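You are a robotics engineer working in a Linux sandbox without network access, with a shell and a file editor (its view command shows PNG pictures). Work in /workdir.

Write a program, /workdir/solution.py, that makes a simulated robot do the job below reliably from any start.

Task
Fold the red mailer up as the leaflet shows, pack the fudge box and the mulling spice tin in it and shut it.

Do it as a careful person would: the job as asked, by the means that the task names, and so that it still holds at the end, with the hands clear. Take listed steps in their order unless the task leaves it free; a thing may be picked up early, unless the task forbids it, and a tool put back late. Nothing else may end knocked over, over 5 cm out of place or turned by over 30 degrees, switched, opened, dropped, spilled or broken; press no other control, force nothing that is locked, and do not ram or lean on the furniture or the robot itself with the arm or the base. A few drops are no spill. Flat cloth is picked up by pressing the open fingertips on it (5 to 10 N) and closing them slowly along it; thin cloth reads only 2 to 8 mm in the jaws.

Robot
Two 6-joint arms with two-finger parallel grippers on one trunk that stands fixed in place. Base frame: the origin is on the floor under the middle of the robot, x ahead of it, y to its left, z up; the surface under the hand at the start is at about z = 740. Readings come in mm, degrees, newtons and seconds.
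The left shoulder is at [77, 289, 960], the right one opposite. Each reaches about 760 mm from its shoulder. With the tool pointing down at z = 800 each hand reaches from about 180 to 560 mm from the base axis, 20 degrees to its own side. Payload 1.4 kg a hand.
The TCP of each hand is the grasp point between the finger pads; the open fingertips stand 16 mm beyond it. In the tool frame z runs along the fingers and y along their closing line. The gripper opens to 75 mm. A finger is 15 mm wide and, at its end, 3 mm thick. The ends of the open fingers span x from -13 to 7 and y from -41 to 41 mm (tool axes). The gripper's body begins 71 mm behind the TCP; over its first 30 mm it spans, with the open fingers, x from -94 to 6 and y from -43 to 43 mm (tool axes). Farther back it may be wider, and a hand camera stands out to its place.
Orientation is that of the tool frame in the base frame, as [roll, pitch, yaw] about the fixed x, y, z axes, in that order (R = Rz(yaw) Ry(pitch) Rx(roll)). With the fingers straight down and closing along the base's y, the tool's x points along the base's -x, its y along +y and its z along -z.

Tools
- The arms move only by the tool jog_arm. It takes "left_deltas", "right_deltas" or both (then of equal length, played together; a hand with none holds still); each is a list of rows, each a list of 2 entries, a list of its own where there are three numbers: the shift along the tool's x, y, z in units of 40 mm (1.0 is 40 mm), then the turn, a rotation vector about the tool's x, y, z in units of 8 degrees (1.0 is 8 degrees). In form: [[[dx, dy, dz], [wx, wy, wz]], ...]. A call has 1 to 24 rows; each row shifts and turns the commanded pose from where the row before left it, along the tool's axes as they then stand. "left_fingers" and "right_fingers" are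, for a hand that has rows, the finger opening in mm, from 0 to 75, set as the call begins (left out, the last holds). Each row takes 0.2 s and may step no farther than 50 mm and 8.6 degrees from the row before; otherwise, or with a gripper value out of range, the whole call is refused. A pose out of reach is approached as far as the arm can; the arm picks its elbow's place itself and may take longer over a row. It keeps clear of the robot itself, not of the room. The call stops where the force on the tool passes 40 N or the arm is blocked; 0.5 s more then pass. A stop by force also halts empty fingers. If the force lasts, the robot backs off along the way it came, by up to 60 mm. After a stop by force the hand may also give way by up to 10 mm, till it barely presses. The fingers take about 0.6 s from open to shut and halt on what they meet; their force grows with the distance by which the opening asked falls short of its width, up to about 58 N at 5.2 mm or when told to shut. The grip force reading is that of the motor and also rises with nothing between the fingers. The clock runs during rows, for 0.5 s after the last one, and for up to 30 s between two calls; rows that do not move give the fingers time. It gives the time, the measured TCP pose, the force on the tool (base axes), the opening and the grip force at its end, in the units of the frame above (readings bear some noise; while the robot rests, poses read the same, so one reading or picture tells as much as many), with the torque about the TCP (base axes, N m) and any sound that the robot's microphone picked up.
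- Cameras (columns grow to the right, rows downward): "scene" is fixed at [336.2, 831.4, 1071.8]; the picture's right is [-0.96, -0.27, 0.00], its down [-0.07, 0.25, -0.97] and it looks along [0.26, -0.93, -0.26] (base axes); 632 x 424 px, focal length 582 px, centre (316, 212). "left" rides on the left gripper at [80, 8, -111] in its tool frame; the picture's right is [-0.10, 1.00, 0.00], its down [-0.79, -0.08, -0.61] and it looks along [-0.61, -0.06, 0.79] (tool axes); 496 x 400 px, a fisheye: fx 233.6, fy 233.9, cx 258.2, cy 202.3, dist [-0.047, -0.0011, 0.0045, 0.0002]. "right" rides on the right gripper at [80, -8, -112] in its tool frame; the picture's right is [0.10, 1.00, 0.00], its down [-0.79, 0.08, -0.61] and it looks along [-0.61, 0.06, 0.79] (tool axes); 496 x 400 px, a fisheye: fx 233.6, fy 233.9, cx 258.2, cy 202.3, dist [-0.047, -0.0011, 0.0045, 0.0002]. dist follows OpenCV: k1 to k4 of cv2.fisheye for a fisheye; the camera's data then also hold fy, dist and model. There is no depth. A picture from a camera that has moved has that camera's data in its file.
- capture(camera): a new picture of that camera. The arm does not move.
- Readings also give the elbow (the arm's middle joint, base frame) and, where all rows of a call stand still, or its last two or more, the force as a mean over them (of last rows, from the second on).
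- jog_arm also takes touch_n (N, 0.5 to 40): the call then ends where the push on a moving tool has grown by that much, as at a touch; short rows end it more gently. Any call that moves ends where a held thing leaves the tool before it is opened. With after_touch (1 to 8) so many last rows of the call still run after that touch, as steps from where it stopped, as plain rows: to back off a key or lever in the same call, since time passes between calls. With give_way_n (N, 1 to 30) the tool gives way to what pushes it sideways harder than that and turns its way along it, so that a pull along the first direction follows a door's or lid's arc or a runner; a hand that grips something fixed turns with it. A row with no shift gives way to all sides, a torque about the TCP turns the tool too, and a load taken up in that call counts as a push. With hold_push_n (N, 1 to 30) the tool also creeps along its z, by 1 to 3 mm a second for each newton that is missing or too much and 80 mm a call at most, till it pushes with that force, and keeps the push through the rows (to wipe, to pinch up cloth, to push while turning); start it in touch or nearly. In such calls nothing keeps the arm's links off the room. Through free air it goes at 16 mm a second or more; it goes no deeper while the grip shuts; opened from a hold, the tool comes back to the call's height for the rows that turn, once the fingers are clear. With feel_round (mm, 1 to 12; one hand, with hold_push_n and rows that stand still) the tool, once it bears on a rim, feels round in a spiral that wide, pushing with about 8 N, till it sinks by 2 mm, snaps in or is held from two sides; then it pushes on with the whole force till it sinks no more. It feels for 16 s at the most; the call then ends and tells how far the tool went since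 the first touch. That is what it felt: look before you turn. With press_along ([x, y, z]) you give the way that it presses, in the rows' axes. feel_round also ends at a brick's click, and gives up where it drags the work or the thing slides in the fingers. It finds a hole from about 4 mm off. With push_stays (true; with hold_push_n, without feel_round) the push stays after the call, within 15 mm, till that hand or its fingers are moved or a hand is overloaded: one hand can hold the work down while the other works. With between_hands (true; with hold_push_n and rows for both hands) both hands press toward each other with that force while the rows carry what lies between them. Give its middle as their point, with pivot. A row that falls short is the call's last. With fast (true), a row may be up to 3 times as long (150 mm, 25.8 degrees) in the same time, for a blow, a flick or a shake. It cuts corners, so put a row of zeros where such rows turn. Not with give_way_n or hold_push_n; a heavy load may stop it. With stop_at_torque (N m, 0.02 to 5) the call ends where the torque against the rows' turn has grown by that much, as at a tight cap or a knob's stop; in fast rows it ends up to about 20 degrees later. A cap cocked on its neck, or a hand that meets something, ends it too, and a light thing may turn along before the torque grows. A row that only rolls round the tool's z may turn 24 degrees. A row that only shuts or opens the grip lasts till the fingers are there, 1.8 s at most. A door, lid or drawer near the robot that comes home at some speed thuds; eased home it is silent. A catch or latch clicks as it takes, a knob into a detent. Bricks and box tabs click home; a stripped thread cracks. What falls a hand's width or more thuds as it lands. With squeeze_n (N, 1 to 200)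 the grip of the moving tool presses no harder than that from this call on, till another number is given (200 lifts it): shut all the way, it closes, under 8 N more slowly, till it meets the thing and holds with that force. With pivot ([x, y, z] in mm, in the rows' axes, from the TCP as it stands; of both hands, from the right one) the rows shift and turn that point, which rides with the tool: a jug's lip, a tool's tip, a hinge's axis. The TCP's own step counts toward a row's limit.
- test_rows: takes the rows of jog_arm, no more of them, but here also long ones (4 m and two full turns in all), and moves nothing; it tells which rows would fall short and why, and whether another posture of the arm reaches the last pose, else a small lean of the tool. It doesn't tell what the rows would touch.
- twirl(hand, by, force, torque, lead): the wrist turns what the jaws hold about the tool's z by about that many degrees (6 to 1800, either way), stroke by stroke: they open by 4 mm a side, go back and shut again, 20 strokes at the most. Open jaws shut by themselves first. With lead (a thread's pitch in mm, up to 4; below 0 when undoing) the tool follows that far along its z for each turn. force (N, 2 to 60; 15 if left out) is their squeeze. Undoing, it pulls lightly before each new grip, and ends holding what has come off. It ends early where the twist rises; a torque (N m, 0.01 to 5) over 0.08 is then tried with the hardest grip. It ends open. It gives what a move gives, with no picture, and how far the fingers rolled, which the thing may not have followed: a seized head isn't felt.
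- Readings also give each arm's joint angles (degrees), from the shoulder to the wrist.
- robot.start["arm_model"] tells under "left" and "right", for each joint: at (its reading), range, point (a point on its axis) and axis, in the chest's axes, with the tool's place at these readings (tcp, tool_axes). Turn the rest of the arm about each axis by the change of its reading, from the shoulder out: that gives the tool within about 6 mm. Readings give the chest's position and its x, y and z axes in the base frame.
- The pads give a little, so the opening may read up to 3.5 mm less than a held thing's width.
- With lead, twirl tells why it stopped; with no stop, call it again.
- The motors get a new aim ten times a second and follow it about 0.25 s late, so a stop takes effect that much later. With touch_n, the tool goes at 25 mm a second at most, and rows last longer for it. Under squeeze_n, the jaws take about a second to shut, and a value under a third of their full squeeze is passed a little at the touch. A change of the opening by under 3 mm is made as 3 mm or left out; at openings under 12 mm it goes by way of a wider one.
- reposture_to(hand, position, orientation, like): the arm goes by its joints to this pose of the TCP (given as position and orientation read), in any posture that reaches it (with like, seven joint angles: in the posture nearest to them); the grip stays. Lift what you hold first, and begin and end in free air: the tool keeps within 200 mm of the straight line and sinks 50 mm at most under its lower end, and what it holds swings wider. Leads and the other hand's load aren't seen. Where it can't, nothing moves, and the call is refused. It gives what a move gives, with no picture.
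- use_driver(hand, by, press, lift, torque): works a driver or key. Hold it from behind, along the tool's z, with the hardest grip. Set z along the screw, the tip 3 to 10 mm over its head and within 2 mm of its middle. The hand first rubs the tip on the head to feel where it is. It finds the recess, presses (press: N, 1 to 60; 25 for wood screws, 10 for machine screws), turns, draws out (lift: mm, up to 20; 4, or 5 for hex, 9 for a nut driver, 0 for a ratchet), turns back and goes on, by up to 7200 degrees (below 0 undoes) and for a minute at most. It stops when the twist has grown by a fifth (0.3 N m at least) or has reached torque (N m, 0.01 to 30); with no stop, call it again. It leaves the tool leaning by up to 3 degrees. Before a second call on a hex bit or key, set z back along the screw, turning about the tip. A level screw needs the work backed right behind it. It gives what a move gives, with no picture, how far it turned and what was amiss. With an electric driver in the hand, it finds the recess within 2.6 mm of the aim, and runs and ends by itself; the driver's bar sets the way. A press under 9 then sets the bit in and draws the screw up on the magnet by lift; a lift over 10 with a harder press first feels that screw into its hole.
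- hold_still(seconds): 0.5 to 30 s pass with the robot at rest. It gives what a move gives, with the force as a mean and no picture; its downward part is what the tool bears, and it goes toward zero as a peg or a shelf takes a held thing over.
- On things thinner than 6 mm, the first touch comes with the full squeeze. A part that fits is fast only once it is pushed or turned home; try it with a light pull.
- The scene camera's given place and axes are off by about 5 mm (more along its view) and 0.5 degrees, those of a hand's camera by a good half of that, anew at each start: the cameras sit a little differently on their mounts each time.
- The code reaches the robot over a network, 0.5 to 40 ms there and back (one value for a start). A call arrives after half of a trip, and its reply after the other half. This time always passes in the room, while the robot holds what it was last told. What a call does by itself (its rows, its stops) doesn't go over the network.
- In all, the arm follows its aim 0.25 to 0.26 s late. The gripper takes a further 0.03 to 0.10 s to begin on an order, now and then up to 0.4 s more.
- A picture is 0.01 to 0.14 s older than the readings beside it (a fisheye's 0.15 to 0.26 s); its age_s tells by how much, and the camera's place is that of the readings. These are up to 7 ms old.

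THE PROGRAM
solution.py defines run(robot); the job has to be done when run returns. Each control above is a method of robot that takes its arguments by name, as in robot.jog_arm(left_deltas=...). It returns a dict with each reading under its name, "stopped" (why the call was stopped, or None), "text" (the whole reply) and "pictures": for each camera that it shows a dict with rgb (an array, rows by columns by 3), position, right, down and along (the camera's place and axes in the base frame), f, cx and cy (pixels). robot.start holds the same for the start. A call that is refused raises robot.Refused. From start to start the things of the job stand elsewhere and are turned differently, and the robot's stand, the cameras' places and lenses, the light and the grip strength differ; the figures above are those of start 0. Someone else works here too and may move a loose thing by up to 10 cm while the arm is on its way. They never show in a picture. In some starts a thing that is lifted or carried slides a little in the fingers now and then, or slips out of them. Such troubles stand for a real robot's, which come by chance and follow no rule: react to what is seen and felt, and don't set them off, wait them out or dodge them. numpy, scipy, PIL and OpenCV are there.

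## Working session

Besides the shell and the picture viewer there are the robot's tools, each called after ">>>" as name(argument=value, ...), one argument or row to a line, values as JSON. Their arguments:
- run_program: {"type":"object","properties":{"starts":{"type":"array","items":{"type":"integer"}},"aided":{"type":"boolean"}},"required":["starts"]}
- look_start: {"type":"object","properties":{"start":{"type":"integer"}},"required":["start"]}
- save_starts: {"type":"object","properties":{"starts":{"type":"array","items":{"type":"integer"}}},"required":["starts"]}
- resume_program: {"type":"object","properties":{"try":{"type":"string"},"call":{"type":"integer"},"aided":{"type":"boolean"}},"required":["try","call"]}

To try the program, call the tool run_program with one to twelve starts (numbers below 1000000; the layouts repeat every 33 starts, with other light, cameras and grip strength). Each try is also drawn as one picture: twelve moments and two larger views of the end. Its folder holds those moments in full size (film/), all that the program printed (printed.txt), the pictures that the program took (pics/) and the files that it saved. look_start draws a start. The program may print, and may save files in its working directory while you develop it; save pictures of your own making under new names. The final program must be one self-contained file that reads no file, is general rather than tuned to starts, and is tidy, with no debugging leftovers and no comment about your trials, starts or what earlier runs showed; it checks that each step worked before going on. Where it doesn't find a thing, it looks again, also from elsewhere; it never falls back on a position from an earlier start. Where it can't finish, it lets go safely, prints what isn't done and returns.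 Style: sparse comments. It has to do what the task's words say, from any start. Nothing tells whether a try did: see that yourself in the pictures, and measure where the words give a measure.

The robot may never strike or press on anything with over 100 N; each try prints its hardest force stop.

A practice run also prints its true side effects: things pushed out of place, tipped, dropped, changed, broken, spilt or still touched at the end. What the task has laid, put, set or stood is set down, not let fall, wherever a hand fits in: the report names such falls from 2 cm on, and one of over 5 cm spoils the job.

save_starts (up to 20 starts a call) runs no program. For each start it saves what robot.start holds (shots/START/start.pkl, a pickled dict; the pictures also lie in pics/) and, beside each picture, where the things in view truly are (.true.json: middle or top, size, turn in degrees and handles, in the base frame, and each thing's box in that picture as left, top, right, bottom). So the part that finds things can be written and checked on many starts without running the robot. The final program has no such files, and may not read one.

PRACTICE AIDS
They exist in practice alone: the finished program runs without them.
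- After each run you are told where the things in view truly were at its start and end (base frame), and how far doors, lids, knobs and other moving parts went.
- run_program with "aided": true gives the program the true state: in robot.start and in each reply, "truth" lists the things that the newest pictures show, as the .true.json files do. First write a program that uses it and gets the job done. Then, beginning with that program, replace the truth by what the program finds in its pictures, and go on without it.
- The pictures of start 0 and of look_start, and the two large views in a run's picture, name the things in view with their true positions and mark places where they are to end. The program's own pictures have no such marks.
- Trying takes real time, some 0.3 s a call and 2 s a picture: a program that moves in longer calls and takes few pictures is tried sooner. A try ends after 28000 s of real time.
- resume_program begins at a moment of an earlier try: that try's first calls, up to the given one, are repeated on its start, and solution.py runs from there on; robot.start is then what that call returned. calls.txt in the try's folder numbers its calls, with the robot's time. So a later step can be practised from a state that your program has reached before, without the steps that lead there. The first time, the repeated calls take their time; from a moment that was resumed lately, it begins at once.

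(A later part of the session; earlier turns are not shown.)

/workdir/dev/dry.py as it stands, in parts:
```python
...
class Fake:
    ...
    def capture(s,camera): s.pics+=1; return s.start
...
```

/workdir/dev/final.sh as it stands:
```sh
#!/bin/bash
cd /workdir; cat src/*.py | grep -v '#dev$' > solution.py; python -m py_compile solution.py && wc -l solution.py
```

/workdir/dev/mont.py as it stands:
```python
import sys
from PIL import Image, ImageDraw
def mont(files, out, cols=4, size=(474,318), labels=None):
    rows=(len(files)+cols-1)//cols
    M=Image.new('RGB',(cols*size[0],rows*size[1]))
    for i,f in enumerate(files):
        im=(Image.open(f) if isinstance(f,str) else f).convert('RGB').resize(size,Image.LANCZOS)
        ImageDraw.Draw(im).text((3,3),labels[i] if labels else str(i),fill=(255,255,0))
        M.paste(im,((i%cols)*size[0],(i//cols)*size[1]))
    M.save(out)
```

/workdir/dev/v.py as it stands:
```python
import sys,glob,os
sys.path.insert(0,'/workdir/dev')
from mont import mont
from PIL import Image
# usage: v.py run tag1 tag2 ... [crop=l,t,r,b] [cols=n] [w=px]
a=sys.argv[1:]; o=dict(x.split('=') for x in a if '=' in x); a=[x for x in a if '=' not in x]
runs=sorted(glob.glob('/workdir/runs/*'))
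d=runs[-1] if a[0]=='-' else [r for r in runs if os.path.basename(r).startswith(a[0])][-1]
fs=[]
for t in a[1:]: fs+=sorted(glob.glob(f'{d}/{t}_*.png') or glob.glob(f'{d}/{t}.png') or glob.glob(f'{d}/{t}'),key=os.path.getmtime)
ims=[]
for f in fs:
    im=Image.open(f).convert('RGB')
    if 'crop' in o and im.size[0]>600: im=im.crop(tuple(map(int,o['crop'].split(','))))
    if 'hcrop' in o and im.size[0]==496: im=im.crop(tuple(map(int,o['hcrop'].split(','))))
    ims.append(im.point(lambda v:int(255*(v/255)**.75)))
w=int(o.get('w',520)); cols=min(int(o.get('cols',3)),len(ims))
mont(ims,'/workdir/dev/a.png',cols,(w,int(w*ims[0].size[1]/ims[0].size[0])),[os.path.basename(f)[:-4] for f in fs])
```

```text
truly, at the end (base frame, mm): red mailer middle [393.0, 7.0, 741.0], turned -89.0 degrees; red mailer inside top [397.0, 7.0, 743.0], turned -89.0 degrees; mulling spice tin middle [396.0, 4.0, 770.0], turned -89.0 degrees; red mailer left wall top middle [391.0, 97.0, 805.0], turned to 81.2 degrees (shut 90.0, open 0.0); red mailer right wall top middle [394.0, -83.0, 804.0], turned to 91.1 degrees (shut 90.0, open 0.0); red mailer right front ear middle [362.0, -84.0, 772.0], turned to 89.5 degrees (shut 90.0, open 0.0); red mailer left outer wall middle [391.0, 100.0, 773.0], turned to 89.6 degrees (shut 90.0, open 0.0); red mailer right outer wall middle [394.0, -87.0, 773.0], turned to 89.6 degrees (shut 90.0, open 0.0); red mailer left inner wall middle [392.0, 93.0, 775.0], turned to 98.0 degrees (shut 90.0, open 0.0); red mailer right inner wall middle [394.0, -79.0, 773.0], turned to 88.2 degrees (shut 90.0, open 0.0); red mailer left lid wing middle [393.0, 87.0, 779.0], turned to 95.0 degrees (shut 90.0, open 0.0); red mailer front wall middle [336.0, 6.0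, 773.0], turned to 89.2 degrees (shut 90.0, open 0.0); red mailer lid middle [393.0, 7.0, 802.0], turned to 91.2 degrees (shut 90.0, open 0.0); red mailer tuck flap middle [339.0, 6.0, 772.0], turned to 88.4 degrees (shut 90.0, open 0.0); red mailer back wall middle [448.0, 8.0, 773.0], turned to 91.2 degrees (shut 90.0, open 0.0)
truly, parts that move: red mailer left inner wall turns from 90 (shut) to 0 (open) degrees: 0 at the start, 0 to 109.6 on the way, 98 at the end; red mailer left wall top turns from 90 (shut) to 0 (open) degrees: 0 at the start, -0.1 to 98.1 on the way, 81.2 at the end; red mailer left outer wall turns from 90 (shut) to 0 (open) degrees: -0 at the start, -0 to 90.6 on the way, 89.6 at the end; red mailer left back ear turns from 90 (shut) to 0 (open) degrees: 0 at the start, -77.2 to 161.9 on the way, 89.5 at the end; red mailer left front ear turns from 90 (shut) to 0 (open) degrees: -0 at the start, -10.2 to 172 on the way, 89.5 at the end; red mailer left lid wing turns from 90 (shut) to 0 (open) degrees: 0 at the start, 0 to 172 on the way, 95 at the end; red mailer back wall turns from 90 (shut) to 0 (open) degrees: -0 at the start, -0 to 160.9 on the way, 91.2 at the end; red mailer front wall turns from 90 (shut) to 0 (open) degrees: 0 at the start, 0 to 142.4 on the way, 89.2 at the end
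The mailer is folded, packed and shut.
```

```bash
cd /workdir
cmp solution.py bak/solution_089.py && echo same; for s in 33002 33009 33017 33015; do echo == $s; grep -n reposture runs/090_start$s/calls.txt | tr '\n' ';'; echo; done; for s in 109 119; do echo == $s; grep -n reposture runs/089_start$s/calls.txt | tr '\n' ';'; echo; done; awk '{printf "%s:%s:%s ", $1,$2,substr($4,1,3)}' runs/090_start33015/calls.txt | fold -w 220; echo; ls runs/090_start33015/pics | grep -v json | tr '\n' ' '
```

```text
same
== 33002
245:245 418.2 s reposture_to;246:246 418.9 s reposture_to;249:249 423.3 s reposture_to;250:250 424.1 s reposture_to;257:257 434.0 s reposture_to;258:258 434.8 s reposture_to;290:290 482.1 s reposture_to;291:291 482.9 s reposture_to;294:294 486.2 s reposture_to;295:295 487.5 s reposture_to;
== 33009
57:57 102.5 s reposture_to;58:58 103.2 s reposture_to;255:255 431.1 s reposture_to;256:256 431.8 s reposture_to;294:294 490.9 s reposture_to;295:295 492.1 s reposture_to;432:432 737.2 s reposture_to;433:433 738.0 s reposture_to;
== 33017
226:226 387.2 s reposture_to;227:227 388.0 s reposture_to;238:238 404.7 s reposture_to;239:239 405.4 s reposture_to;243:243 411.7 s reposture_to;244:244 412.4 s reposture_to;290:290 487.2 s reposture_to;291:291 487.9 s reposture_to;
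== 33015

== 109
54:54 102.4 s reposture_to;55:55 103.1 s reposture_to;
== 119
69:69 115.4 s reposture_to;70:70 116.1 s reposture_to;251:251 407.7 s reposture_to;252:252 408.4 s reposture_to;291:291 470.3 s reposture_to;292:292 471.0 s reposture_to;
1:0.0:cap 2:2.4:cap 3:5.0:jog 4:6.6:jog 5:9.7:jog 6:9.7:cap 7:15.3:jog 8:17.6:jog 9:17.7:cap 10:22.2:jog 11:22.2:cap 12:25.2:jog 13:25.2:cap 14:28.8:jog 15:28.8:cap 16:33.5:jog 17:33.5:cap 18:38.0:jog 19:38.0:cap 20:41.1
:jog 21:41.1:cap 22:43.0:jog 23:47.5:jog 24:50.7:jog 25:51.8:jog 26:53.5:jog 27:54.6:jog 28:55.5:jog 29:55.5:cap 30:57.7:jog 31:61.2:jog 32:61.2:cap 33:63.0:jog 34:63.8:jog 35:67.7:jog 36:71.6:jog 37:72.7:jog 38:74.4:jog
 39:75.5:jog 40:76.5:jog 41:76.5:cap 42:78.5:jog 43:81.5:jog 44:83.5:jog 45:83.5:cap 46:85.1:jog 47:86.2:jog 48:89.1:jog 49:91.0:jog 50:91.0:cap 51:91.2:cap 52:93.5:jog 53:96.7:jog 54:96.7:cap 55:98.3:jog 56:99.4:jog 57:
103.0:jog 58:104.9:jog 59:104.9:cap 60:105.0:cap 61:106.7:jog 62:108.9:jog 63:108.9:cap 64:110.5:jog 65:111.4:jog 66:114.7:jog 67:116.7:jog 68:116.7:cap 69:116.8:cap 70:118.7:jog 71:120.6:jog 72:120.6:cap 73:122.2:jog 74
:123.2:jog 75:124.9:jog 76:126.6:jog 77:126.6:cap 78:126.7:cap 79:129.6:jog 80:131.7:jog 81:131.7:cap 82:132.9:jog 83:133.7:jog 84:134.4:jog 85:135.1:jog 86:135.8:jog 87:136.9:jog 88:137.8:jog 89:144.9:jog 90:147.0:jog 9
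1:148.6:jog 92:150.7:jog 93:150.7:cap 94:152.9:jog 95:152.9:cap 96:154.1:jog 97:154.8:jog 98:155.5:jog 99:156.2:jog 100:156.9:jog 101:158.0:jog 102:158.9:jog 103:166.1:jog 104:168.0:jog 105:169.5:jog 106:171.6:jog 107:17
1.6:cap 108:174.0:jog 109:174.0:cap 110:175.2:jog 111:175.9:jog 112:177.0:jog 113:178.1:jog 114:185.2:jog 115:187.4:jog 116:189.2:jog 117:190.7:jog 118:192.6:jog 119:193.9:jog 120:197.7:jog 121:197.7:cap 122:201.2:jog 12
3:203.3:jog 124:205.7:jog 125:206.8:jog 126:207.5:jog 127:208.2:jog 128:208.9:jog 129:209.6:jog 130:210.8:jog 131:211.9:jog 132:219.7:jog 133:222.3:jog 134:224.0:jog 135:225.6:jog 136:227.5:jog 137:228.8:jog 138:232.7:jo
g 139:232.7:cap 140:236.4:jog 141:236.4:cap 142:240.1:jog 143:242.4:jog 144:244.6:jog 145:244.6:cap 146:245.8:jog 147:246.5:jog 148:247.3:jog 149:248.0:jog 150:249.1:jog 151:250.2:jog 152:257.3:jog 153:259.3:jog 154:261.
0:jog 155:262.7:jog 156:264.6:jog 157:265.8:jog 158:270.1:jog 159:270.1:cap 160:273.9:jog 161:273.9:cap 162:275.3:jog 163:280.1:jog 164:281.4:jog 165:282.7:jog 166:284.0:jog 167:285.9:jog 168:287.9:jog 169:289.6:jog 170:
291.3:jog 171:295.2:jog 172:297.2:jog 173:299.9:jog 174:299.9:cap 175:301.8:jog 176:303.7:jog 177:305.0:jog 178:308.8:jog 179:308.8:cap 180:311.0:jog 181:312.3:jog 182:313.6:jog 183:314.9:jog 184:316.6:jog 185:318.5:jog 
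186:320.3:jog 187:322.0:jog 188:325.9:jog 189:327.9:jog 190:328.0:cap 191:330.3:jog 192:332.2:jog 193:333.6:jog 194:337.3:jog 195:337.3:cap 196:338.4:jog 197:338.4:cap 198:340.6:jog 199:341.9:jog 200:343.2:jog 201:344.6:
jog 202:346.3:jog 203:348.2:jog 204:349.9:jog 205:351.6:jog 206:355.6:jog 207:357.5:jog 
000_left.png 000_right.png 000_scene.png 001_left.png 002_right.png 007_left.png 011_left.png 014_left.png 016_right.png 019_right.png 021_right.png 024_right.png 026_left.png 036_left.png 040_right.png 051_right.png 056_right.png 063_right.png 064_left.png 068_right.png 074_right.png 075_left.png 079_right.png 085_right.png 086_left.png 089_right.png 095_right.png 096_left.png 100_right.png 114_right.png 117_right.png 130_right.png 132_right.png 147_left.png 168_left.png 170_left.png 174_right.png 190_left.png 193_left.png 207_right.png 213_left.png 225_left.png 230_left.png 232_left.png 
```

View /workdir/runs/090_start33015/film.png

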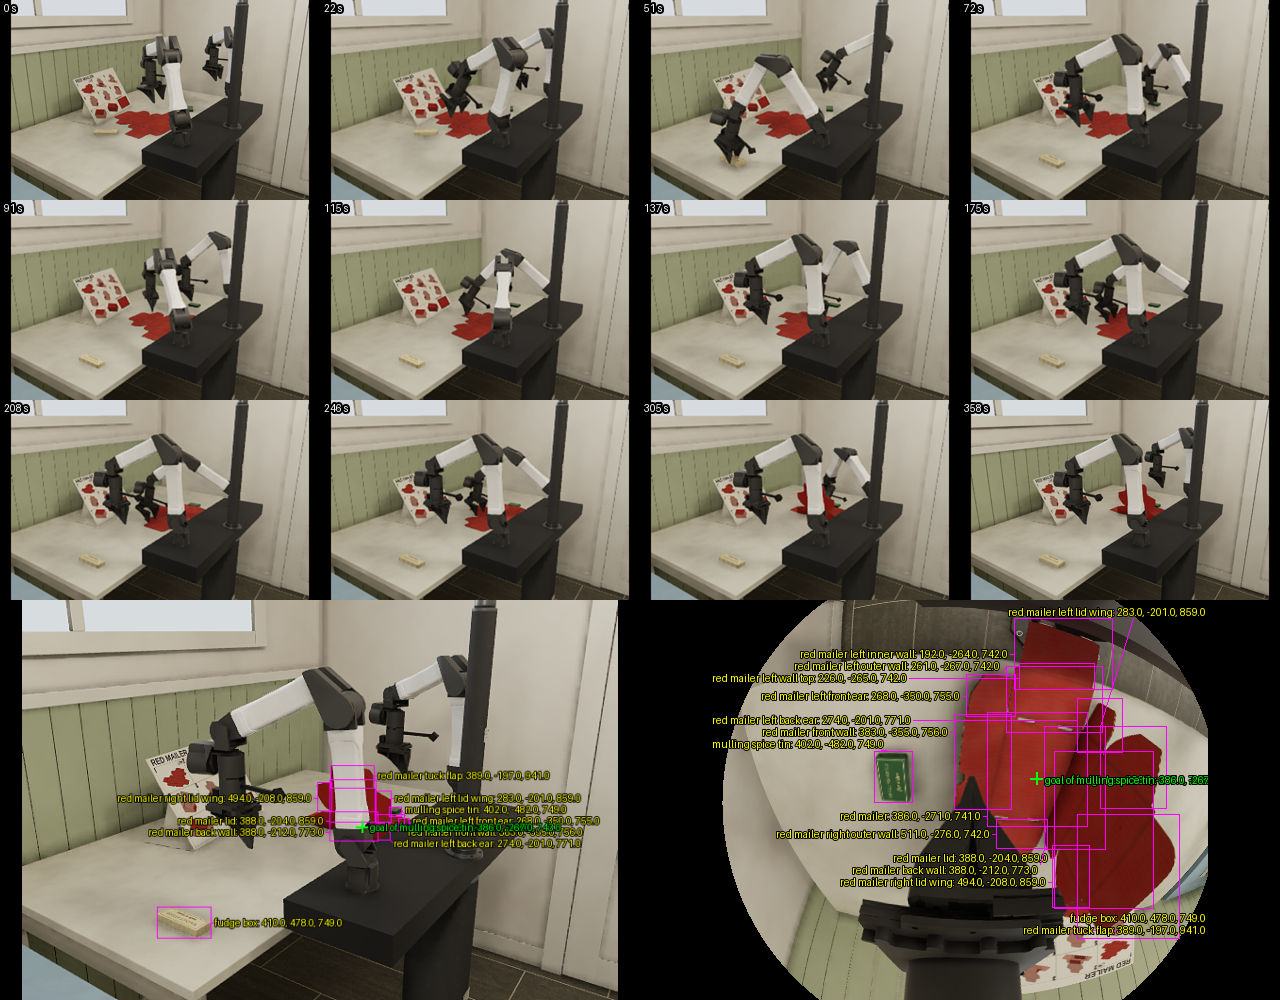

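```bash
cd /workdir && cat dev/dv.py; cat dev/mk.sh; cat dev/bw.py; cat dev/sl.py; cat dev/sm.py
```

```text
# ================================================================ DEV
import os, pickle, glob, time, traceback
np.set_printoptions(precision=1, suppress=True, linewidth=220)
_lf = None; _real={}; _count={}
def say(*a):
    global _lf
    if _lf is None: _lf = open('log.txt', 'w')
    print(*a, file=_lf, flush=True)
class Spy:
    def __init__(s, robot):
        s.r = robot; s.start = robot.start; s.Refused = robot.Refused; s.n = 0; s.truth = {}; s.note(robot.start); s.t=0
    def note(s, r):
        s.t=r.get('time',0) if 'time' in r else getattr(s,'t',0)
        for t in r.get('truth', []) or []: s.truth[t['name'].replace('red mailer ', '')] = dict(t, n=s.n)
    def __getattr__(s, k):
        def f(**kw):
            t0=time.time(); r = getattr(s.r, k)(**kw); s.n += 1; s.note(r); _real[k]=_real.get(k,0)+time.time()-t0; _count[k]=_count.get(k,0)+1
            extra = [l[:400] for l in r['text'].split('\n') if l and not l.startswith(('time', 'left_', 'right_', 'chest', 'stops so far')) and 'joints allow' not in l]
            if extra and k not in ('capture','test_rows'): say('   !', s.n, [e[:60 if 'left the tool' in e else 330] for e in extra], *([vec(r[h+'_wrist_force']) for h in HANDS] if r.get('stopped') else []))
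            return r
        return f
SHORT = {'front wall':'F','back wall':'B','left front ear':'lfe','right front ear':'rfe','left back ear':'lbe','right back ear':'rbe','left outer wall':'lo','right outer wall':'ro','left wall top':'lt','right wall top':'rt','left inner wall':'li','right inner wall':'ri','lid':'L','left lid wing':'lw','right lid wing':'rw','tuck flap':'T'}
_shown={}
def angles_text(spy,every=False):
    o=[]
    for n, t in sorted(spy.truth.items()):
        if n in SHORT and (abs(t['now']-_shown.get(n,0))>1.5 or every and abs(t['now'])>1.5):
            _shown[n]=t['now']; o.append(f"{SHORT[n]}={t['now']:.0f}{'' if t['n']==spy.n else '?'}")
    return ' '.join(o)
PIV={'front wall':(0,-56.5),'back wall':(0,56.5),'lid':(0,119.4),'tuck flap':(0,229)}
for _h,_s in OUT.items(): PIV.update({_h+' outer wall':(93.3*_s,0),_h+' wall top':(156.3*_s,0),_h+' inner wall':(163.1*_s,0),_h+' front ear':(90*_s,-88.8),_h+' back ear':(90*_s,88.8),_h+' lid wing':(82.2*_s,172.7)})
def true_angles(spy): return {n:t['now'] for n,t in spy.truth.items() if n in PANELS}
def true_box(spy):
    m = spy.truth['red mailer']; F=frames(true_angles(spy)); a=[[0,0]]; b=[m['centre'][:2]]
    for n,t in spy.truth.items():
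        if n in PIV and t['n']==m['n']: a.append(apply(F[n],[*PIV[n],1.5])[:2]); b.append(t['pivot'][:2])
    a=np.array(a); b=np.array(b)
    o=least_squares(lambda v:np.r_[(a@rot('z',v[2])[:2,:2].T+v[:2]-b).ravel(),v[2]-m['yaw']],[*m['centre'][:2],m['yaw']],loss='soft_l1')
    return planar(*o.x)
def vec(v,d=0): return '['+' '.join(f'{x:.{d}f}'.replace('-0','0',1) if abs(x)<.5*10**-d else f'{x:.{d}f}' for x in v)+']'
def box_text(spy,B):
    m = spy.truth.get('red mailer')
    if not m: return ''
    return vec(gap(B,true_box(spy))[[0,1,5]],1)+(f" tilt{m['tilt']:.0f}" if m['tilt']>.7 else '')+('' if m['n']==spy.n else '?')
def show(W, tag, hs=HANDS, point=TIP):
    H=W.hands; spy = H.robot; o = f'[{spy.n}] {tag:7s}'; I = inv(W.B)
    for h in hs:
        a = H.arm[h]; o += f" {h[0]}:{vec(apply(I @ a.now(), point))} e{vec(apply(I @ a.now(), point) - apply(I @ a.goal, point))}"+(f" f{vec(I[:3,:3]@a.push[0])}" if a.push[0].any() else '')+f" w{a.width:.1f}"+(f' g{a.grip:.0f}' if a.grip>3 else '')
    say(o, '|', angles_text(spy), '|', box_text(spy,W.B))
def tab_text(W,side):
    t=true_angles(W.hands.robot); p=apply(frames(t)[side+' inner wall'],[OUT[side]*226.9,0,1.5]); return f"tab{abs(p[0]):.1f},{p[2]:.1f}"
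def overlay(v,e):
    im=(255*(v.pic['rgb'][:,:,::-1]/255.)**.75).astype(np.uint8); k=1.3; im=cv2.resize(im,None,fx=k,fy=k,interpolation=cv2.INTER_CUBIC)
    for c in cv2.findContours(v.free.copy(),cv2.RETR_LIST,cv2.CHAIN_APPROX_NONE)[0]: cv2.polylines(im,[((c+.5)*k).astype(np.int32)],True,(255,120,0),1)
    for u,f,d,c in zip(e['u'],e['found'],e['denied'],e['cut']):
        cv2.circle(im,tuple(np.round(((u+.5)*k-.5)*8).astype(int).tolist()),9,((255,255,0) if c else (0,255,0)) if f else (255,0,255) if d else (128,128,128),-1,cv2.LINE_AA,3)
    return im
def report_look(T,view,fit,tag,before=None):
    spy=T.hands.robot; e=fit['edges']; t=true_angles(spy); o=f"[{spy.n}] look {view.arm.h[0]} {tag} {e['found'].sum()}/{e['denied'].sum()}/{len(e['u'])} s{fit['surprise']:.0f}"
    if before: o+=' d'+vec(gap(inv(before[0])@before[1],inv(T.B)@view.camera()),1)
    A=T.angles if tag=='ok' else dict(zip(CREASES,fit['angles']))
    o+=' '+' '.join(f"{SHORT[n]}={A[n]:.0f}~{T.doubt(n):.0f}({t.get(n,np.nan):.0f})" for n in CREASES if abs(A[n]-t.get(n,A[n]))>2.5 or T.doubt(n)>3 or n in getattr(T,'searched',()))
    say(o,'|',box_text(spy,T.B))
    cv2.imwrite(f'L{spy.n}_{tag}.jpg',overlay(view,e))
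def dump_look(T,view,search):
    spy=T.hands.robot; arms={h:{k:v for k,v in a.__dict__.items() if k!='lens'} for h,a in T.hands.arm.items()}
    pickle.dump(dict(x=T.x,P=T.P.astype(np.float32),rocking=T.rocking,edge=T.table_edge,pic=view.pic,h=view.arm.h,arms=arms,search=search,truth=spy.truth,n=spy.n,extra={k:v for k,v in T.__dict__.items() if k not in ('hands','x','P','view')}),open(f'L{spy.n}.pkl','wb'))
def report_item(W,name,item):
    spy=W.hands.robot; t=spy.truth.get(name)
    if item is None: return say(f'[{spy.n}] item',name[:5],'NOT SEEN')
    o=f"[{spy.n}] item {name[:5]} {vec([*item['pose'][:2,3],yaw_of(item['pose'])])} e{item['doubt']:.1f} {item['size'][2]} z{item['pose'][2,3]-740:.0f}"
    if t: g=gap(planar(*t['centre'][:2],t['yaw']),item['pose']); o+=' off'+vec([g[0],g[1],wrap(g[5],180)])
    say(o)
def snap(W, cam, tag):
    p = W.hands.picture(cam); cv2.imwrite(f'{tag}_{cam}.png', p['rgb'][:, :, ::-1]); return p
def checkpoint(W, name):
    H=W.hands; spy=H.robot; skip=lambda d,*k:{a:b for a,b in d.items() if a not in k}
    pickle.dump(dict(W=skip(W.__dict__,'hands','eye','carry'),H=skip(H.__dict__,'robot','arm'),arm={h:a.__dict__ for h,a in H.arm.items()},T=skip(W.eye.__dict__,'hands','view'),n=spy.n,truth=spy.truth),open(f'cp_{name}.pkl','wb'))
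    say('CHECKPOINT', name, os.path.basename(os.getcwd()), spy.n, f't={spy.t:.0f} cpu={time.process_time():.0f}', {k[:3]:(_count[k],round(v)) for k,v in _real.items()}, vec(W.eye.x[60:63]), angles_text(spy,True))
def restore(robot, run, name, cls=None):
    d = pickle.load(open(sorted(glob.glob(f'/workdir/runs/{run}*/cp_{name}.pkl'),key=len)[0], 'rb')); spy = Spy(robot); spy.n = d['n']; spy.truth = d['truth'] | spy.truth
    class Old:
        start=dict(d['H']['reply'],pictures={h:d['arm'][h]['lens'] for h in HANDS})
    W=(cls or Job)(Old); W.__dict__.update(d['W']); W.hands.__dict__.update(d['H']); W.hands.robot=spy; W.eye.__dict__.update(d['T'])
    for h in HANDS: W.hands.arm[h].__dict__.update(d['arm'][h])
    for i in W.lying.values(): i.setdefault('floor',TABLE)
    return W
Job=Packer
def go_on(robot,run=None,name=None,until=None,prepare=None):
    W=restore(robot,run,name) if run else Job(Spy(robot)); names=[s[1].__name__ for s in STEPS]
    if prepare: prepare(W)
    try:
        for what,step,creases in STEPS[names.index(name)+1 if name in names else 0:]:
            if isinstance(wrong:=carry_out(W,step,creases),Exception): say('GAVE UP',what,wrong); print('GAVE UP',what,wrong); return W
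            checkpoint(W,step.__name__)
            if step.__name__==until: return W
        take_hands_away(W); show(W,'END'); print('DONE')
    except Exception: say(traceback.format_exc()[-900:]); print('CRASH')
    return W
#!/bin/bash
cd /workdir; cat src/*.py dev/dv.py "$@" > solution.py
"""back wall summary"""
import sys,glob,re,os
for d in sorted(glob.glob(f'/workdir/runs/{sys.argv[1]}*')):
    t=open(d+'/log.txt').read()
    if 'CHECKPOINT fold_back_wall' not in t: continue
    t=t.split('CHECKPOINT lift_front_wall')[-1]; a,b=t.split('CHECKPOINT fold_back_wall'); B=0; o=[]
    for l in a.split('\n'):
        if m:=re.search(r'\| (?:.* )?B=(\d+)',l): B=m[1]
        if m:=re.search(r'\] b(1[45]\d)=(\d+)',l): o.append(f'{m[2]}({B})')
        if 'rolled' in l: o.append('R'+re.search(r' w(\d+)',l)[1])
    print(os.path.basename(d)[4:],' '.join(o),'->',re.search(r'\] (B=.*)',b)[1].replace('?',''), '|',re.search(r'B=(\d+)~',a[a.rfind('] b1'):])[1])
"""side lock summary"""
import sys,glob,re,os
for d in sorted(glob.glob(f'/workdir/runs/{sys.argv[1]}*')):
    t=open(d+'/log.txt').read()
    for m in re.finditer(r'CHECKPOINT (left|right)_curled.*?\] (.*?)\n(.*?)\] open',t,re.S):
        a=dict(x.split('=') for x in m[2].replace('?','').split()); s=m[1][0]
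        steps=re.findall(r'(click)|\] w\S+ tab(\S+)',m[3])
        print(os.path.basename(d)[4:],s,'B',a.get('B'),'F',a.get('F'),'e',a.get(s+'be'),a.get(s+'fe'),' '.join(c and '*' or x for c,x in steps))
"""summary of runs: sm.py 077 [-v]"""
import sys,glob,re,os
for d in sorted(glob.glob(f'/workdir/runs/{sys.argv[1]}*')):
    L=open(d+'/log.txt').read().split('\n') if os.path.exists(d+'/log.txt') else []
    o=[]; last=None
    for l in L:
        if l.startswith('CHECKPOINT'):
            p=l.split(); last=l
            if 'curled' not in p[1]: o.append(''.join(w[0] for w in p[1].split('_'))+':'+p[3])
        elif l.startswith('TROUBLE'): o.append('\n   TROUBLE '+l[8:].split(' Traceback')[0][:70].split('  ')[0]+'\n  ')
        elif l.startswith('GAVE'): o.append(l[:90])
        elif ' LOST ' in l or ' BAD ' in l: o.append(re.sub(r'\[(\d+)\] look (.) (\w).*',r'<\3\1>',l))
        elif 'NOT SEEN' in l: o.append('<N%s>'%l.split(']')[0][1:])
        elif l.startswith(' ') and '!' in l[:5] and 'left the tool' not in l and 'click' not in l: o.append('{%s %s}'%(l.split()[1],re.sub(r"stopped in row \d+ ",'',l.split('[',1)[1])[1:42]))
        elif 'Error' in l: o.append(l[:120])
    print(os.path.basename(d),' '.join(o))
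    if last: print('    ',re.sub(r"\{.*\}",'',last)[11:].replace('?',''))
    p=open(d+'/printed.txt').read().strip().split('\n')[-1] if os.path.exists(d+'/printed.txt') else ''
    print('    ',p[:150])
```

```bash
cd /workdir && python dev/v.py 090_start33015 pics/130_right.png pics/132_right.png pics/147_left.png pics/168_left.png pics/170_left.png pics/174_right.png pics/190_left.png pics/193_left.png pics/207_right.png pics/213_left.png pics/225_left.png pics/232_left.png cols=4 w=400; for s in 33002 33017; do echo == $s; awk '$1>215 && $1<300 {printf "%s:%s:%s ", $1,$2,substr($4,1,3)}' runs/090_start$s/calls.txt | fold -w 220; echo; ls runs/090_start$s/pics | grep -v json | tail -n +50 | head -28| tr '\n' ' '; echo; done
```

```text
== 33002
216:381.8:jog 217:382.2:cap 218:383.6:jog 219:384.5:jog 220:387.4:jog 221:387.4:cap 222:388.8:jog 223:390.4:jog 224:391.9:jog 225:394.6:jog 226:394.6:cap 227:395.7:jog 228:395.8:cap 229:397.2:jog 230:398.8:jog 231:399.9:
jog 232:400.9:jog 233:400.9:cap 234:402.0:jog 235:403.3:jog 236:404.9:jog 237:406.4:jog 238:408.0:jog 239:409.5:jog 240:411.4:jog 241:412.8:jog 242:414.1:jog 243:415.9:jog 244:417.4:jog 245:418.2:rep 246:418.9:rep 247:42
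0.1:jog 248:422.6:jog 249:423.3:rep 250:424.1:rep 251:425.0:jog 252:426.6:jog 253:428.5:jog 254:430.5:jog 255:432.4:jog 256:433.3:jog 257:434.0:rep 258:434.8:rep 259:436.5:jog 260:438.5:jog 261:440.4:jog 262:440.6:cap 26
3:441.6:jog 264:443.7:jog 265:444.9:jog 266:449.4:jog 267:450.5:jog 268:450.6:cap 269:452.4:jog 270:455.6:jog 271:456.5:jog 272:459.1:jog 273:459.1:cap 274:461.1:jog 275:462.7:jog 276:463.8:jog 277:464.8:jog 278:464.8:ca
p 279:466.2:jog 280:467.6:jog 281:469.1:jog 282:470.7:jog 283:472.2:jog 284:473.8:jog 285:475.1:jog 286:476.6:jog 287:477.9:jog 288:479.7:jog 289:481.4:jog 290:482.1:rep 291:482.9:rep 292:483.8:jog 293:485.4:jog 294:486.
2:rep 295:487.5:rep 296:489.0:jog 297:491.0:jog 298:492.9:jog 299:493.2:cap 
248_left.png 250_left.png 254_left.png 258_left.png 263_left.png 265_left.png 271_left.png 301_left.png 308_left.png 313_right.png 318_right.png 340_right.png 348_left.png 359_left.png 361_left.png 374_left.png 378_right.png 387_right.png 391_left.png 399_right.png 407_right.png 415_left.png 434_left.png 442_left.png 448_right.png 466_right.png 475_right.png 482_right.png 
== 33017
216:371.9:jog 217:373.5:jog 218:375.1:jog 219:376.6:jog 220:378.1:jog 221:380.0:jog 222:381.3:jog 223:382.7:jog 224:384.4:jog 225:386.5:jog 226:387.2:rep 227:388.0:rep 228:388.9:jog 229:390.7:jog 230:392.2:jog 231:394.0:
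jog 232:395.7:jog 233:397.6:jog 234:399.2:jog 235:401.1:jog 236:403.1:jog 237:403.9:jog 238:404.7:rep 239:405.4:rep 240:407.2:jog 241:408.9:jog 242:410.9:jog 243:411.7:rep 244:412.4:rep 245:413.1:jog 246:415.1:jog 247:41
7.0:jog 248:421.2:jog 249:421.2:cap 250:422.2:jog 251:424.0:jog 252:425.1:jog 253:429.5:jog 254:433.5:jog 255:433.6:cap 256:435.4:jog 257:436.1:jog 258:439.3:jog 259:440.2:jog 260:442.8:jog 261:442.8:cap 262:444.3:jog 26
3:445.9:jog 264:447.0:jog 265:447.9:jog 266:448.0:cap 267:449.0:jog 268:450.4:jog 269:451.9:jog 270:453.5:jog 271:455.0:jog 272:456.6:jog 273:457.9:jog 274:459.3:jog 275:460.6:jog 276:462.4:jog 277:464.1:jog 278:465.9:jo
g 279:467.4:jog 280:469.4:jog 281:471.3:jog 282:473.4:jog 283:475.0:jog 284:476.9:jog 285:479.1:jog 286:480.6:jog 287:482.8:jog 288:484.5:jog 289:486.4:jog 290:487.2:rep 291:487.9:rep 292:489.0:jog 293:490.5:jog 294:492.
4:jog 295:494.4:jog 296:496.5:jog 297:498.1:jog 298:499.6:jog 299:501.6:jog 
233_left.png 238_left.png 243_left.png 245_left.png 250_left.png 288_left.png 294_left.png 301_right.png 306_right.png 342_right.png 350_left.png 356_left.png 358_left.png 362_left.png 374_left.png 377_right.png 387_right.png 390_left.png 400_right.png 407_right.png 414_left.png 433_left.png 442_left.png 448_right.png 467_right.png 475_right.png 483_right.png 485_right.png 
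```

View /workdir/dev/a.png

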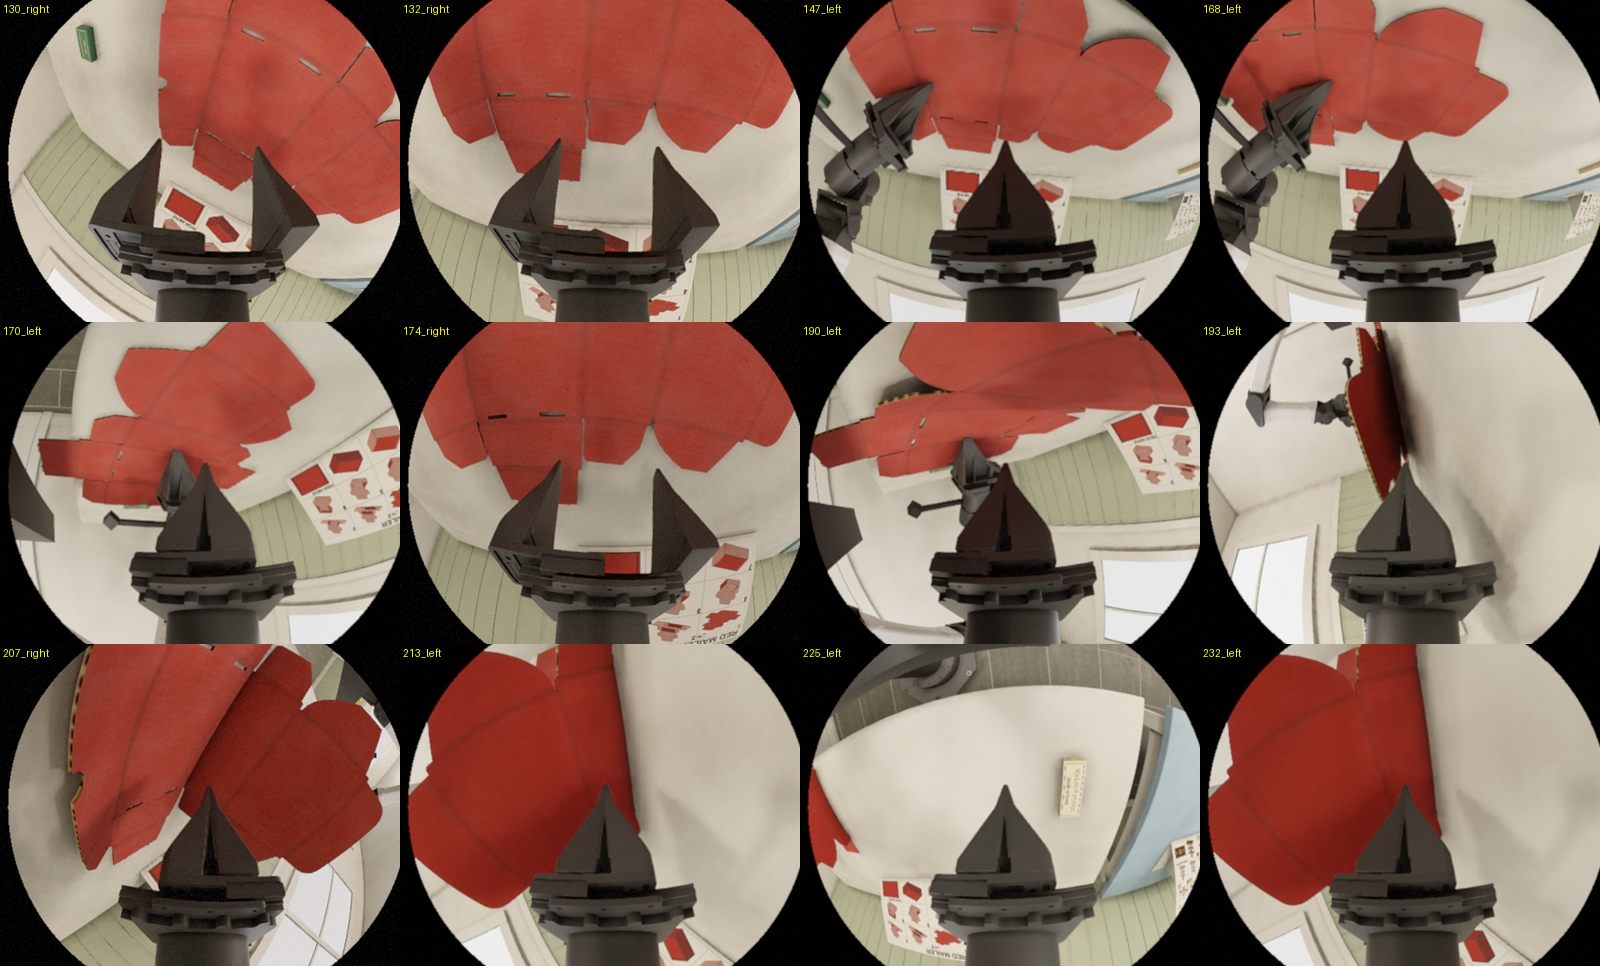

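```bash
cd /workdir
cat > dev/probe.py <<'EOF'
import cv2
def run(robot):
    s=robot.start; T={}
    for k in ('left_position','left_orientation','left_width','left_wrist_force','right_position','right_orientation','right_width','right_wrist_force','stopped'): print(k[:9],s.get(k),end=' ')
    print([l[:200] for l in s['text'].split('\n') if l and not l.startswith(('time','left_','right_','chest'))])
    for c in ('scene','left','right'):
        r=robot.capture(camera=c); cv2.imwrite(f'p_{c}.png',r['pictures'][c]['rgb'][:,:,::-1])
        for t in r.get('truth',[]): T[t['name'].replace('red mailer ','')]=t
    m=T.get('red mailer'); print(m and (m['centre'],m['yaw'],m.get('tilt')),{n:round(t['now']) for n,t in T.items() if 'now' in t and abs(t['now'])>1.5})
EOF
cp dev/probe.py solution.py
```

```text
(no output)
```

>>> resume_program(
  try="090_start33015",
  call=134,
  aided=true,
)

```text
start 33015: the program ran to its end; ended at 224 s after 3 calls; force stops 0; side effects: none; picture: runs/091_start33015/film.png
truly, at the start (base frame, mm): red mailer middle [435.0, -56.0, 741.0], turned -91.0 degrees; fudge box middle [579.0, 220.0, 749.0], turned 36.0 degrees; red mailer inside top [439.0, -56.0, 743.0], turned -91.0 degrees; mulling spice tin middle [390.0, -390.0, 749.0], turned 119.0 degrees; red mailer left front ear middle [351.0, 60.0, 741.0], turned to -0.0 degrees (shut 90.0, open 0.0); red mailer left outer wall middle [438.0, 69.0, 741.0], turned to -0.0 degrees (shut 90.0, open 0.0); red mailer left wall top middle [438.0, 104.0, 741.0], turned to 0.0 degrees (shut 90.0, open 0.0); red mailer left inner wall middle [439.0, 138.0, 741.0], turned to 0.0 degrees (shut 90.0, open 0.0); red mailer front wall middle [347.0, -55.0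, 741.0], turned to 0.0 degrees (shut 90.0, open 0.0); red mailer left back ear middle [524.0, 57.0, 741.0], turned to 0.0 degrees (shut 90.0, open 0.0); red mailer back wall middle [523.0, -58.0, 741.0], turned to -0.0 degrees (shut 90.0, open 0.0); red mailer right front ear middle [346.0, -170.0, 741.0], turned to -0.0 degrees (shut 90.0, open 0.0); red mailer right outer wall middle [433.0, -181.0, 741.0], turned to -0.0 degrees (shut 90.0, open 0.0); red mailer left lid wing middle [612.0, 46.0, 741.0], turned to 0.0 degrees (shut 90.0, open 0.0); red mailer right wall top middle [432.0, -216.0, 741.0], turned to 0.0 degrees (shut 90.0, open 0.0); red mailer lid middle [610.0, -60.0, 741.0], turned to -0.0 degrees (shut 90.0, open 0.0)
truly, at the end (base frame, mm): red mailer middle [388.0, -268.0, 745.0], turned -3.0 degrees; fudge box middle [410.0, 478.0, 749.0], turned 0.0 degrees; red mailer inside top [388.0, -264.0, 746.0], turned -3.0 degrees; mulling spice tin middle [402.0, -482.0, 749.0], turned -179.0 degrees; red mailer right lid wing middle [503.0, -100.0, 742.0], turned to 0.9 degrees (shut 90.0, open 0.0); red mailer lid middle [398.0, -94.0, 742.0], turned to -0.3 degrees (shut 90.0, open 0.0); red mailer right back ear middle [507.0, -188.0, 742.0], turned to 1.3 degrees (shut 90.0, open 0.0); red mailer back wall middle [393.0, -180.0, 742.0], turned to 3.9 degrees (shut 90.0, open 0.0); red mailer tuck flap middle [403.0, -11.0, 742.0], turned to 0.1 degrees (shut 90.0, open 0.0); red mailer right outer wall middle [512.0, -275.0, 745.0], turned to 0.3 degrees (shut 90.0, open 0.0); red mailer right wall top middle [547.0, -277.0, 746.0], turned to 0.8 degrees (shut 90.0, open 0.0); red mailer left lid wing middle [293.0, -87.0, 742.0], turned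 to 1.2 degrees (shut 90.0, open 0.0); red mailer right inner wall middle [581.0, -279.0, 747.0], turned to 0.9 degrees (shut 90.0, open 0.0); red mailer left back ear middle [278.0, -175.0, 742.0], turned to 1.0 degrees (shut 90.0, open 0.0); red mailer right front ear middle [498.0, -357.0, 765.0], turned to 0.6 degrees (shut 90.0, open 0.0); red mailer front wall middle [383.0, -351.0, 765.0], turned to 27.3 degrees (shut 90.0, open 0.0)
truly, parts that move: red mailer left front ear turns from 90 (shut) to 0 (open) degrees: -0 at the start, -0 to -0 on the way, 0 at the end; red mailer left outer wall turns from 90 (shut) to 0 (open) degrees: -0 at the start, -7.2 to 0.1 on the way, 0.1 at the end; red mailer left wall top turns from 90 (shut) to 0 (open) degrees: 0 at the start, -4.3 to 0 on the way, -4.3 at the end; red mailer left inner wall turns from 90 (shut) to 0 (open) degrees: 0 at the start, -3.9 to 0 on the way, -3.9 at the end; red mailer front wall turns from 90 (shut) to 0 (open) degrees: 0 at the start, 0 to 74.7 on the way, 27.3 at the end; red mailer left back ear turns from 90 (shut) to 0 (open) degrees: 0 at the start, 0 to 1.1 on the way, 1 at the end; red mailer back wall turns from 90 (shut) to 0 (open) degrees: -0 at the start, -0 to 4.3 on the way, 3.9 at the end; red mailer right front ear turns from 90 (shut) to 0 (open) degrees: -0 at the start, -0 to 0.6 on the way, 0.6 at the end
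left_posi [299.9, 375.9, 928.8] left_orie [178.1, 2.0, -178.4] left_widt 0.0 left_wris [-1.5, 0.2, -0.6] right_pos [482.7, -99.3, 832.2] right_ori [131.0, 7.4, 172.4] right_wid 75.0 right_wri [0.4, -0.4, -0.9] stopped None ["right joints allow a turn about the tool's z of: [90.0, -140.0]"]
([388.0, -268.0, 745.0], -3.0, 4) {'back wall': 4, 'front wall': 27}
```

>>> resume_program(
  try="090_start33015",
  call=125,
  aided=true,
)

```text
start 33015: the program ran to its end; ended at 207 s after 3 calls; force stops 0; side effects: none; picture: runs/092_start33015/film.png
truly, at the start (base frame, mm): red mailer middle [435.0, -56.0, 741.0], turned -91.0 degrees; fudge box middle [579.0, 220.0, 749.0], turned 36.0 degrees; red mailer inside top [439.0, -56.0, 743.0], turned -91.0 degrees; mulling spice tin middle [390.0, -390.0, 749.0], turned 119.0 degrees; red mailer left front ear middle [351.0, 60.0, 741.0], turned to -0.0 degrees (shut 90.0, open 0.0); red mailer left outer wall middle [438.0, 69.0, 741.0], turned to -0.0 degrees (shut 90.0, open 0.0); red mailer left wall top middle [438.0, 104.0, 741.0], turned to 0.0 degrees (shut 90.0, open 0.0); red mailer left inner wall middle [439.0, 138.0, 741.0], turned to 0.0 degrees (shut 90.0, open 0.0); red mailer front wall middle [347.0, -55.0, 741.0], turned to 0.0 degrees (shut 90.0, open 0.0); red mailer left back ear middle [524.0, 57.0, 741.0], turned to 0.0 degrees (shut 90.0, open 0.0); red mailer back wall middle [523.0, -58.0, 741.0], turned to -0.0 degrees (shut 90.0, open 0.0); red mailer right front ear middle [346.0, -170.0, 741.0], turned to -0.0 degrees (shut 90.0, open 0.0); red mailer right outer wall middle [433.0, -181.0, 741.0], turned to -0.0 degrees (shut 90.0, open 0.0); red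 mailer left lid wing middle [612.0, 46.0, 741.0], turned to 0.0 degrees (shut 90.0, open 0.0); red mailer right wall top middle [432.0, -216.0, 741.0], turned to 0.0 degrees (shut 90.0, open 0.0); red mailer lid middle [610.0, -60.0, 741.0], turned to -0.0 degrees (shut 90.0, open 0.0)
truly, at the end (base frame, mm): red mailer middle [388.0, -262.0, 746.0], turned -4.0 degrees; fudge box middle [410.0, 478.0, 749.0], turned 0.0 degrees; red mailer inside top [388.0, -258.0, 747.0], turned -4.0 degrees; mulling spice tin middle [402.0, -482.0, 749.0], turned -179.0 degrees; red mailer right lid wing middle [505.0, -95.0, 742.0], turned to 1.3 degrees (shut 90.0, open 0.0); red mailer lid middle [400.0, -88.0, 742.0], turned to -0.1 degrees (shut 90.0, open 0.0); red mailer tuck flap middle [406.0, -5.0, 742.0], turned to 0.2 degrees (shut 90.0, open 0.0); red mailer right back ear middle [509.0, -183.0, 742.0], turned to 1.0 degrees (shut 90.0, open 0.0); red mailer back wall middle [394.0, -174.0, 742.0], turned to 4.3 degrees (shut 90.0, open 0.0); red mailer left lid wing middle [295.0, -81.0, 742.0], turned to 1.3 degrees (shut 90.0, open 0.0); red mailer right outer wall middle [513.0, -270.0, 746.0], turned to 0.3 degrees (shut 90.0, open 0.0); red mailer right wall top middle [548.0, -273.0, 746.0], turned to 0.8 degrees (shut 90.0, open 0.0); red mailer left back ear middle [279.0, -168.0, 742.0], turned to 1.1 degrees (shut 90.0, open 0.0); red mailer right inner wall middle [582.0, -275.0, 747.0], turned to 0.9 degrees (shut 90.0, open 0.0); red mailer right front ear middle [497.0, -352.0, 766.0], turned to 0.0 degrees (shut 90.0, open 0.0); red mailer left outer wall middle [263.0, -253.0, 746.0], turned to 0.1 degrees (shut 90.0, open 0.0)
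truly, parts that move: red mailer left front ear turns from 90 (shut) to 0 (open) degrees: -0 at the start, -0 to -0 on the way, 0 at the end; red mailer left outer wall turns from 90 (shut) to 0 (open) degrees: -0 at the start, -7.2 to 0.1 on the way, 0.1 at the end; red mailer left wall top turns from 90 (shut) to 0 (open) degrees: 0 at the start, -4.3 to 0 on the way, -4.3 at the end; red mailer left inner wall turns from 90 (shut) to 0 (open) degrees: 0 at the start, -3.9 to 0 on the way, -3.9 at the end; red mailer front wall turns from 90 (shut) to 0 (open) degrees: 0 at the start, 0 to 74.7 on the way, 27.3 at the end; red mailer left back ear turns from 90 (shut) to 0 (open) degrees: 0 at the start, 0 to 1.1 on the way, 1.1 at the end; red mailer back wall turns from 90 (shut) to 0 (open) degrees: -0 at the start, -0 to 4.3 on the way, 4.3 at the end; red mailer right front ear turns from 90 (shut) to 0 (open) degrees: -0 at the start, -0 to -0 on the way, 0 at the end
left_posi [299.1, 375.6, 928.3] left_orie [178.1, 1.9, -178.4] left_widt 0.0 left_wris [-1.7, 0.2, -0.8] right_pos [480.7, -62.6, 768.5] right_ori [-177.6, 12.5, -176.8] right_wid 75.0 right_wri [-0.9, -0.5, 0.3] stopped None ["right joints allow a turn about the tool's z of: [90.0, -150.0]"]
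([388.0, -262.0, 746.0], -4.0, 4) {'back wall': 4}
```

>>> resume_program(
  try="090_start33015",
  call=123,
  aided=true,
)

```text
start 33015: the program ran to its end; ended at 203 s after 3 calls; force stops 0; side effects: gift box is still touched; gift box left inner is still touched; gift box front is still touched; picture: runs/093_start33015/film.png
truly, at the start (base frame, mm): red mailer middle [435.0, -56.0, 741.0], turned -91.0 degrees; fudge box middle [579.0, 220.0, 749.0], turned 36.0 degrees; red mailer inside top [439.0, -56.0, 743.0], turned -91.0 degrees; mulling spice tin middle [390.0, -390.0, 749.0], turned 119.0 degrees; red mailer left front ear middle [351.0, 60.0, 741.0], turned to -0.0 degrees (shut 90.0, open 0.0); red mailer left outer wall middle [438.0, 69.0, 741.0], turned to -0.0 degrees (shut 90.0, open 0.0); red mailer left wall top middle [438.0, 104.0, 741.0], turned to 0.0 degrees (shut 90.0, open 0.0); red mailer left inner wall middle [439.0, 138.0, 741.0], turned to 0.0 degrees (shut 90.0, open 0.0); red mailer front wall middle [347.0, -55.0, 741.0], turned to 0.0 degrees (shut 90.0, open 0.0); red mailer left back ear middle [524.0, 57.0, 741.0], turned to 0.0 degrees (shut 90.0, open 0.0); red mailer back wall middle [523.0, -58.0, 741.0], turned to -0.0 degrees (shut 90.0, open 0.0); red mailer right front ear middle [346.0, -170.0, 741.0], turned to -0.0 degrees (shut 90.0, open 0.0); red mailer right outer wall middle [433.0, -181.0, 741.0], turned to -0.0 degrees (shut 90.0, open 0.0); red mailer left lid wing middle [612.0, 46.0, 741.0], turned to 0.0 degrees (shut 90.0, open 0.0); red mailer right wall top middle [432.0, -216.0, 741.0], turned to 0.0 degrees (shut 90.0, open 0.0); red mailer lid middle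 [610.0, -60.0, 741.0], turned to -0.0 degrees (shut 90.0, open 0.0)
truly, at the end (base frame, mm): red mailer middle [388.0, -252.0, 837.0], turned -4.0 degrees; fudge box middle [410.0, 478.0, 749.0], turned 0.0 degrees; red mailer inside top [388.0, -248.0, 838.0], turned -4.0 degrees; mulling spice tin middle [402.0, -482.0, 749.0], turned -179.0 degrees; red mailer front wall middle [384.0, -333.0, 863.0], turned to 27.3 degrees (shut 90.0, open 0.0); red mailer left front ear middle [270.0, -324.0, 873.0], turned to 0.0 degrees (shut 90.0, open 0.0); red mailer right front ear middle [498.0, -341.0, 852.0], turned to 0.0 degrees (shut 90.0, open 0.0); red mailer left outer wall middle [263.0, -244.0, 844.0], turned to -7.2 degrees (shut 90.0, open 0.0); red mailer right outer wall middle [512.0, -261.0, 826.0], turned to 0.4 degrees (shut 90.0, open 0.0); red mailer back wall middle [393.0, -165.0, 826.0], turned to 4.1 degrees (shut 90.0, open 0.0); red mailer left wall top middle [229.0, -242.0, 842.0], turned to -4.3 degrees (shut 90.0, open 0.0); red mailer right wall top middle [547.0, -264.0, 823.0], turned to 1.2 degrees (shut 90.0, open 0.0); red mailer left back ear middle [279.0, -158.0, 837.0], turned to -0.0 degrees (shut 90.0, open 0.0); red mailer right back ear middle [507.0, -175.0, 817.0], turned to 1.3 degrees (shut 90.0, open 0.0); red mailer left inner wall middle [195.0, -240.0, 836.0], turned to -3.9 degrees (shut 90.0, open 0.0); red mailer right inner wall middle [581.0, -266.0, 822.0], turned to 1.1 degrees (shut 90.0, open 0.0)
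truly, parts that move: red mailer left front ear turns from 90 (shut) to 0 (open) degrees: -0 at the start, -0 to -0 on the way, 0 at the end; red mailer left outer wall turns from 90 (shut) to 0 (open) degrees: -0 at the start, -7.2 to 0.1 on the way, -7.2 at the end; red mailer left wall top turns from 90 (shut) to 0 (open) degrees: 0 at the start, -4.3 to 0 on the way, -4.3 at the end; red mailer left inner wall turns from 90 (shut) to 0 (open) degrees: 0 at the start, -3.9 to 0 on the way, -3.9 at the end; red mailer front wall turns from 90 (shut) to 0 (open) degrees: 0 at the start, 0 to 74.7 on the way, 27.3 at the end; red mailer left back ear turns from 90 (shut) to 0 (open) degrees: 0 at the start, 0 to 0 on the way, -0 at the end; red mailer back wall turns from 90 (shut) to 0 (open) degrees: -0 at the start, -0 to 4.2 on the way, 4.1 at the end; red mailer right front ear turns from 90 (shut) to 0 (open) degrees: -0 at the start, -0 to -0 on the way, 0 at the end
left_posi [298.9, 375.6, 928.2] left_orie [178.1, 1.9, -178.4] left_widt 0.0 left_wris [-1.7, 0.2, -0.8] right_pos [383.9, -297.1, 855.7] right_ori [137.0, 4.0, -177.8] right_wid 0.0 right_wri [-0.4, -0.4, -1.6] stopped None ["right joints allow a turn about the tool's z of: [150.0, -90.0]"]
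([388.0, -252.0, 837.0], -4.0, 10) {'front wall': 27, 'left outer wall': -7, 'back wall': 4, 'left wall top': -4, 'left inner wall': -4}
```

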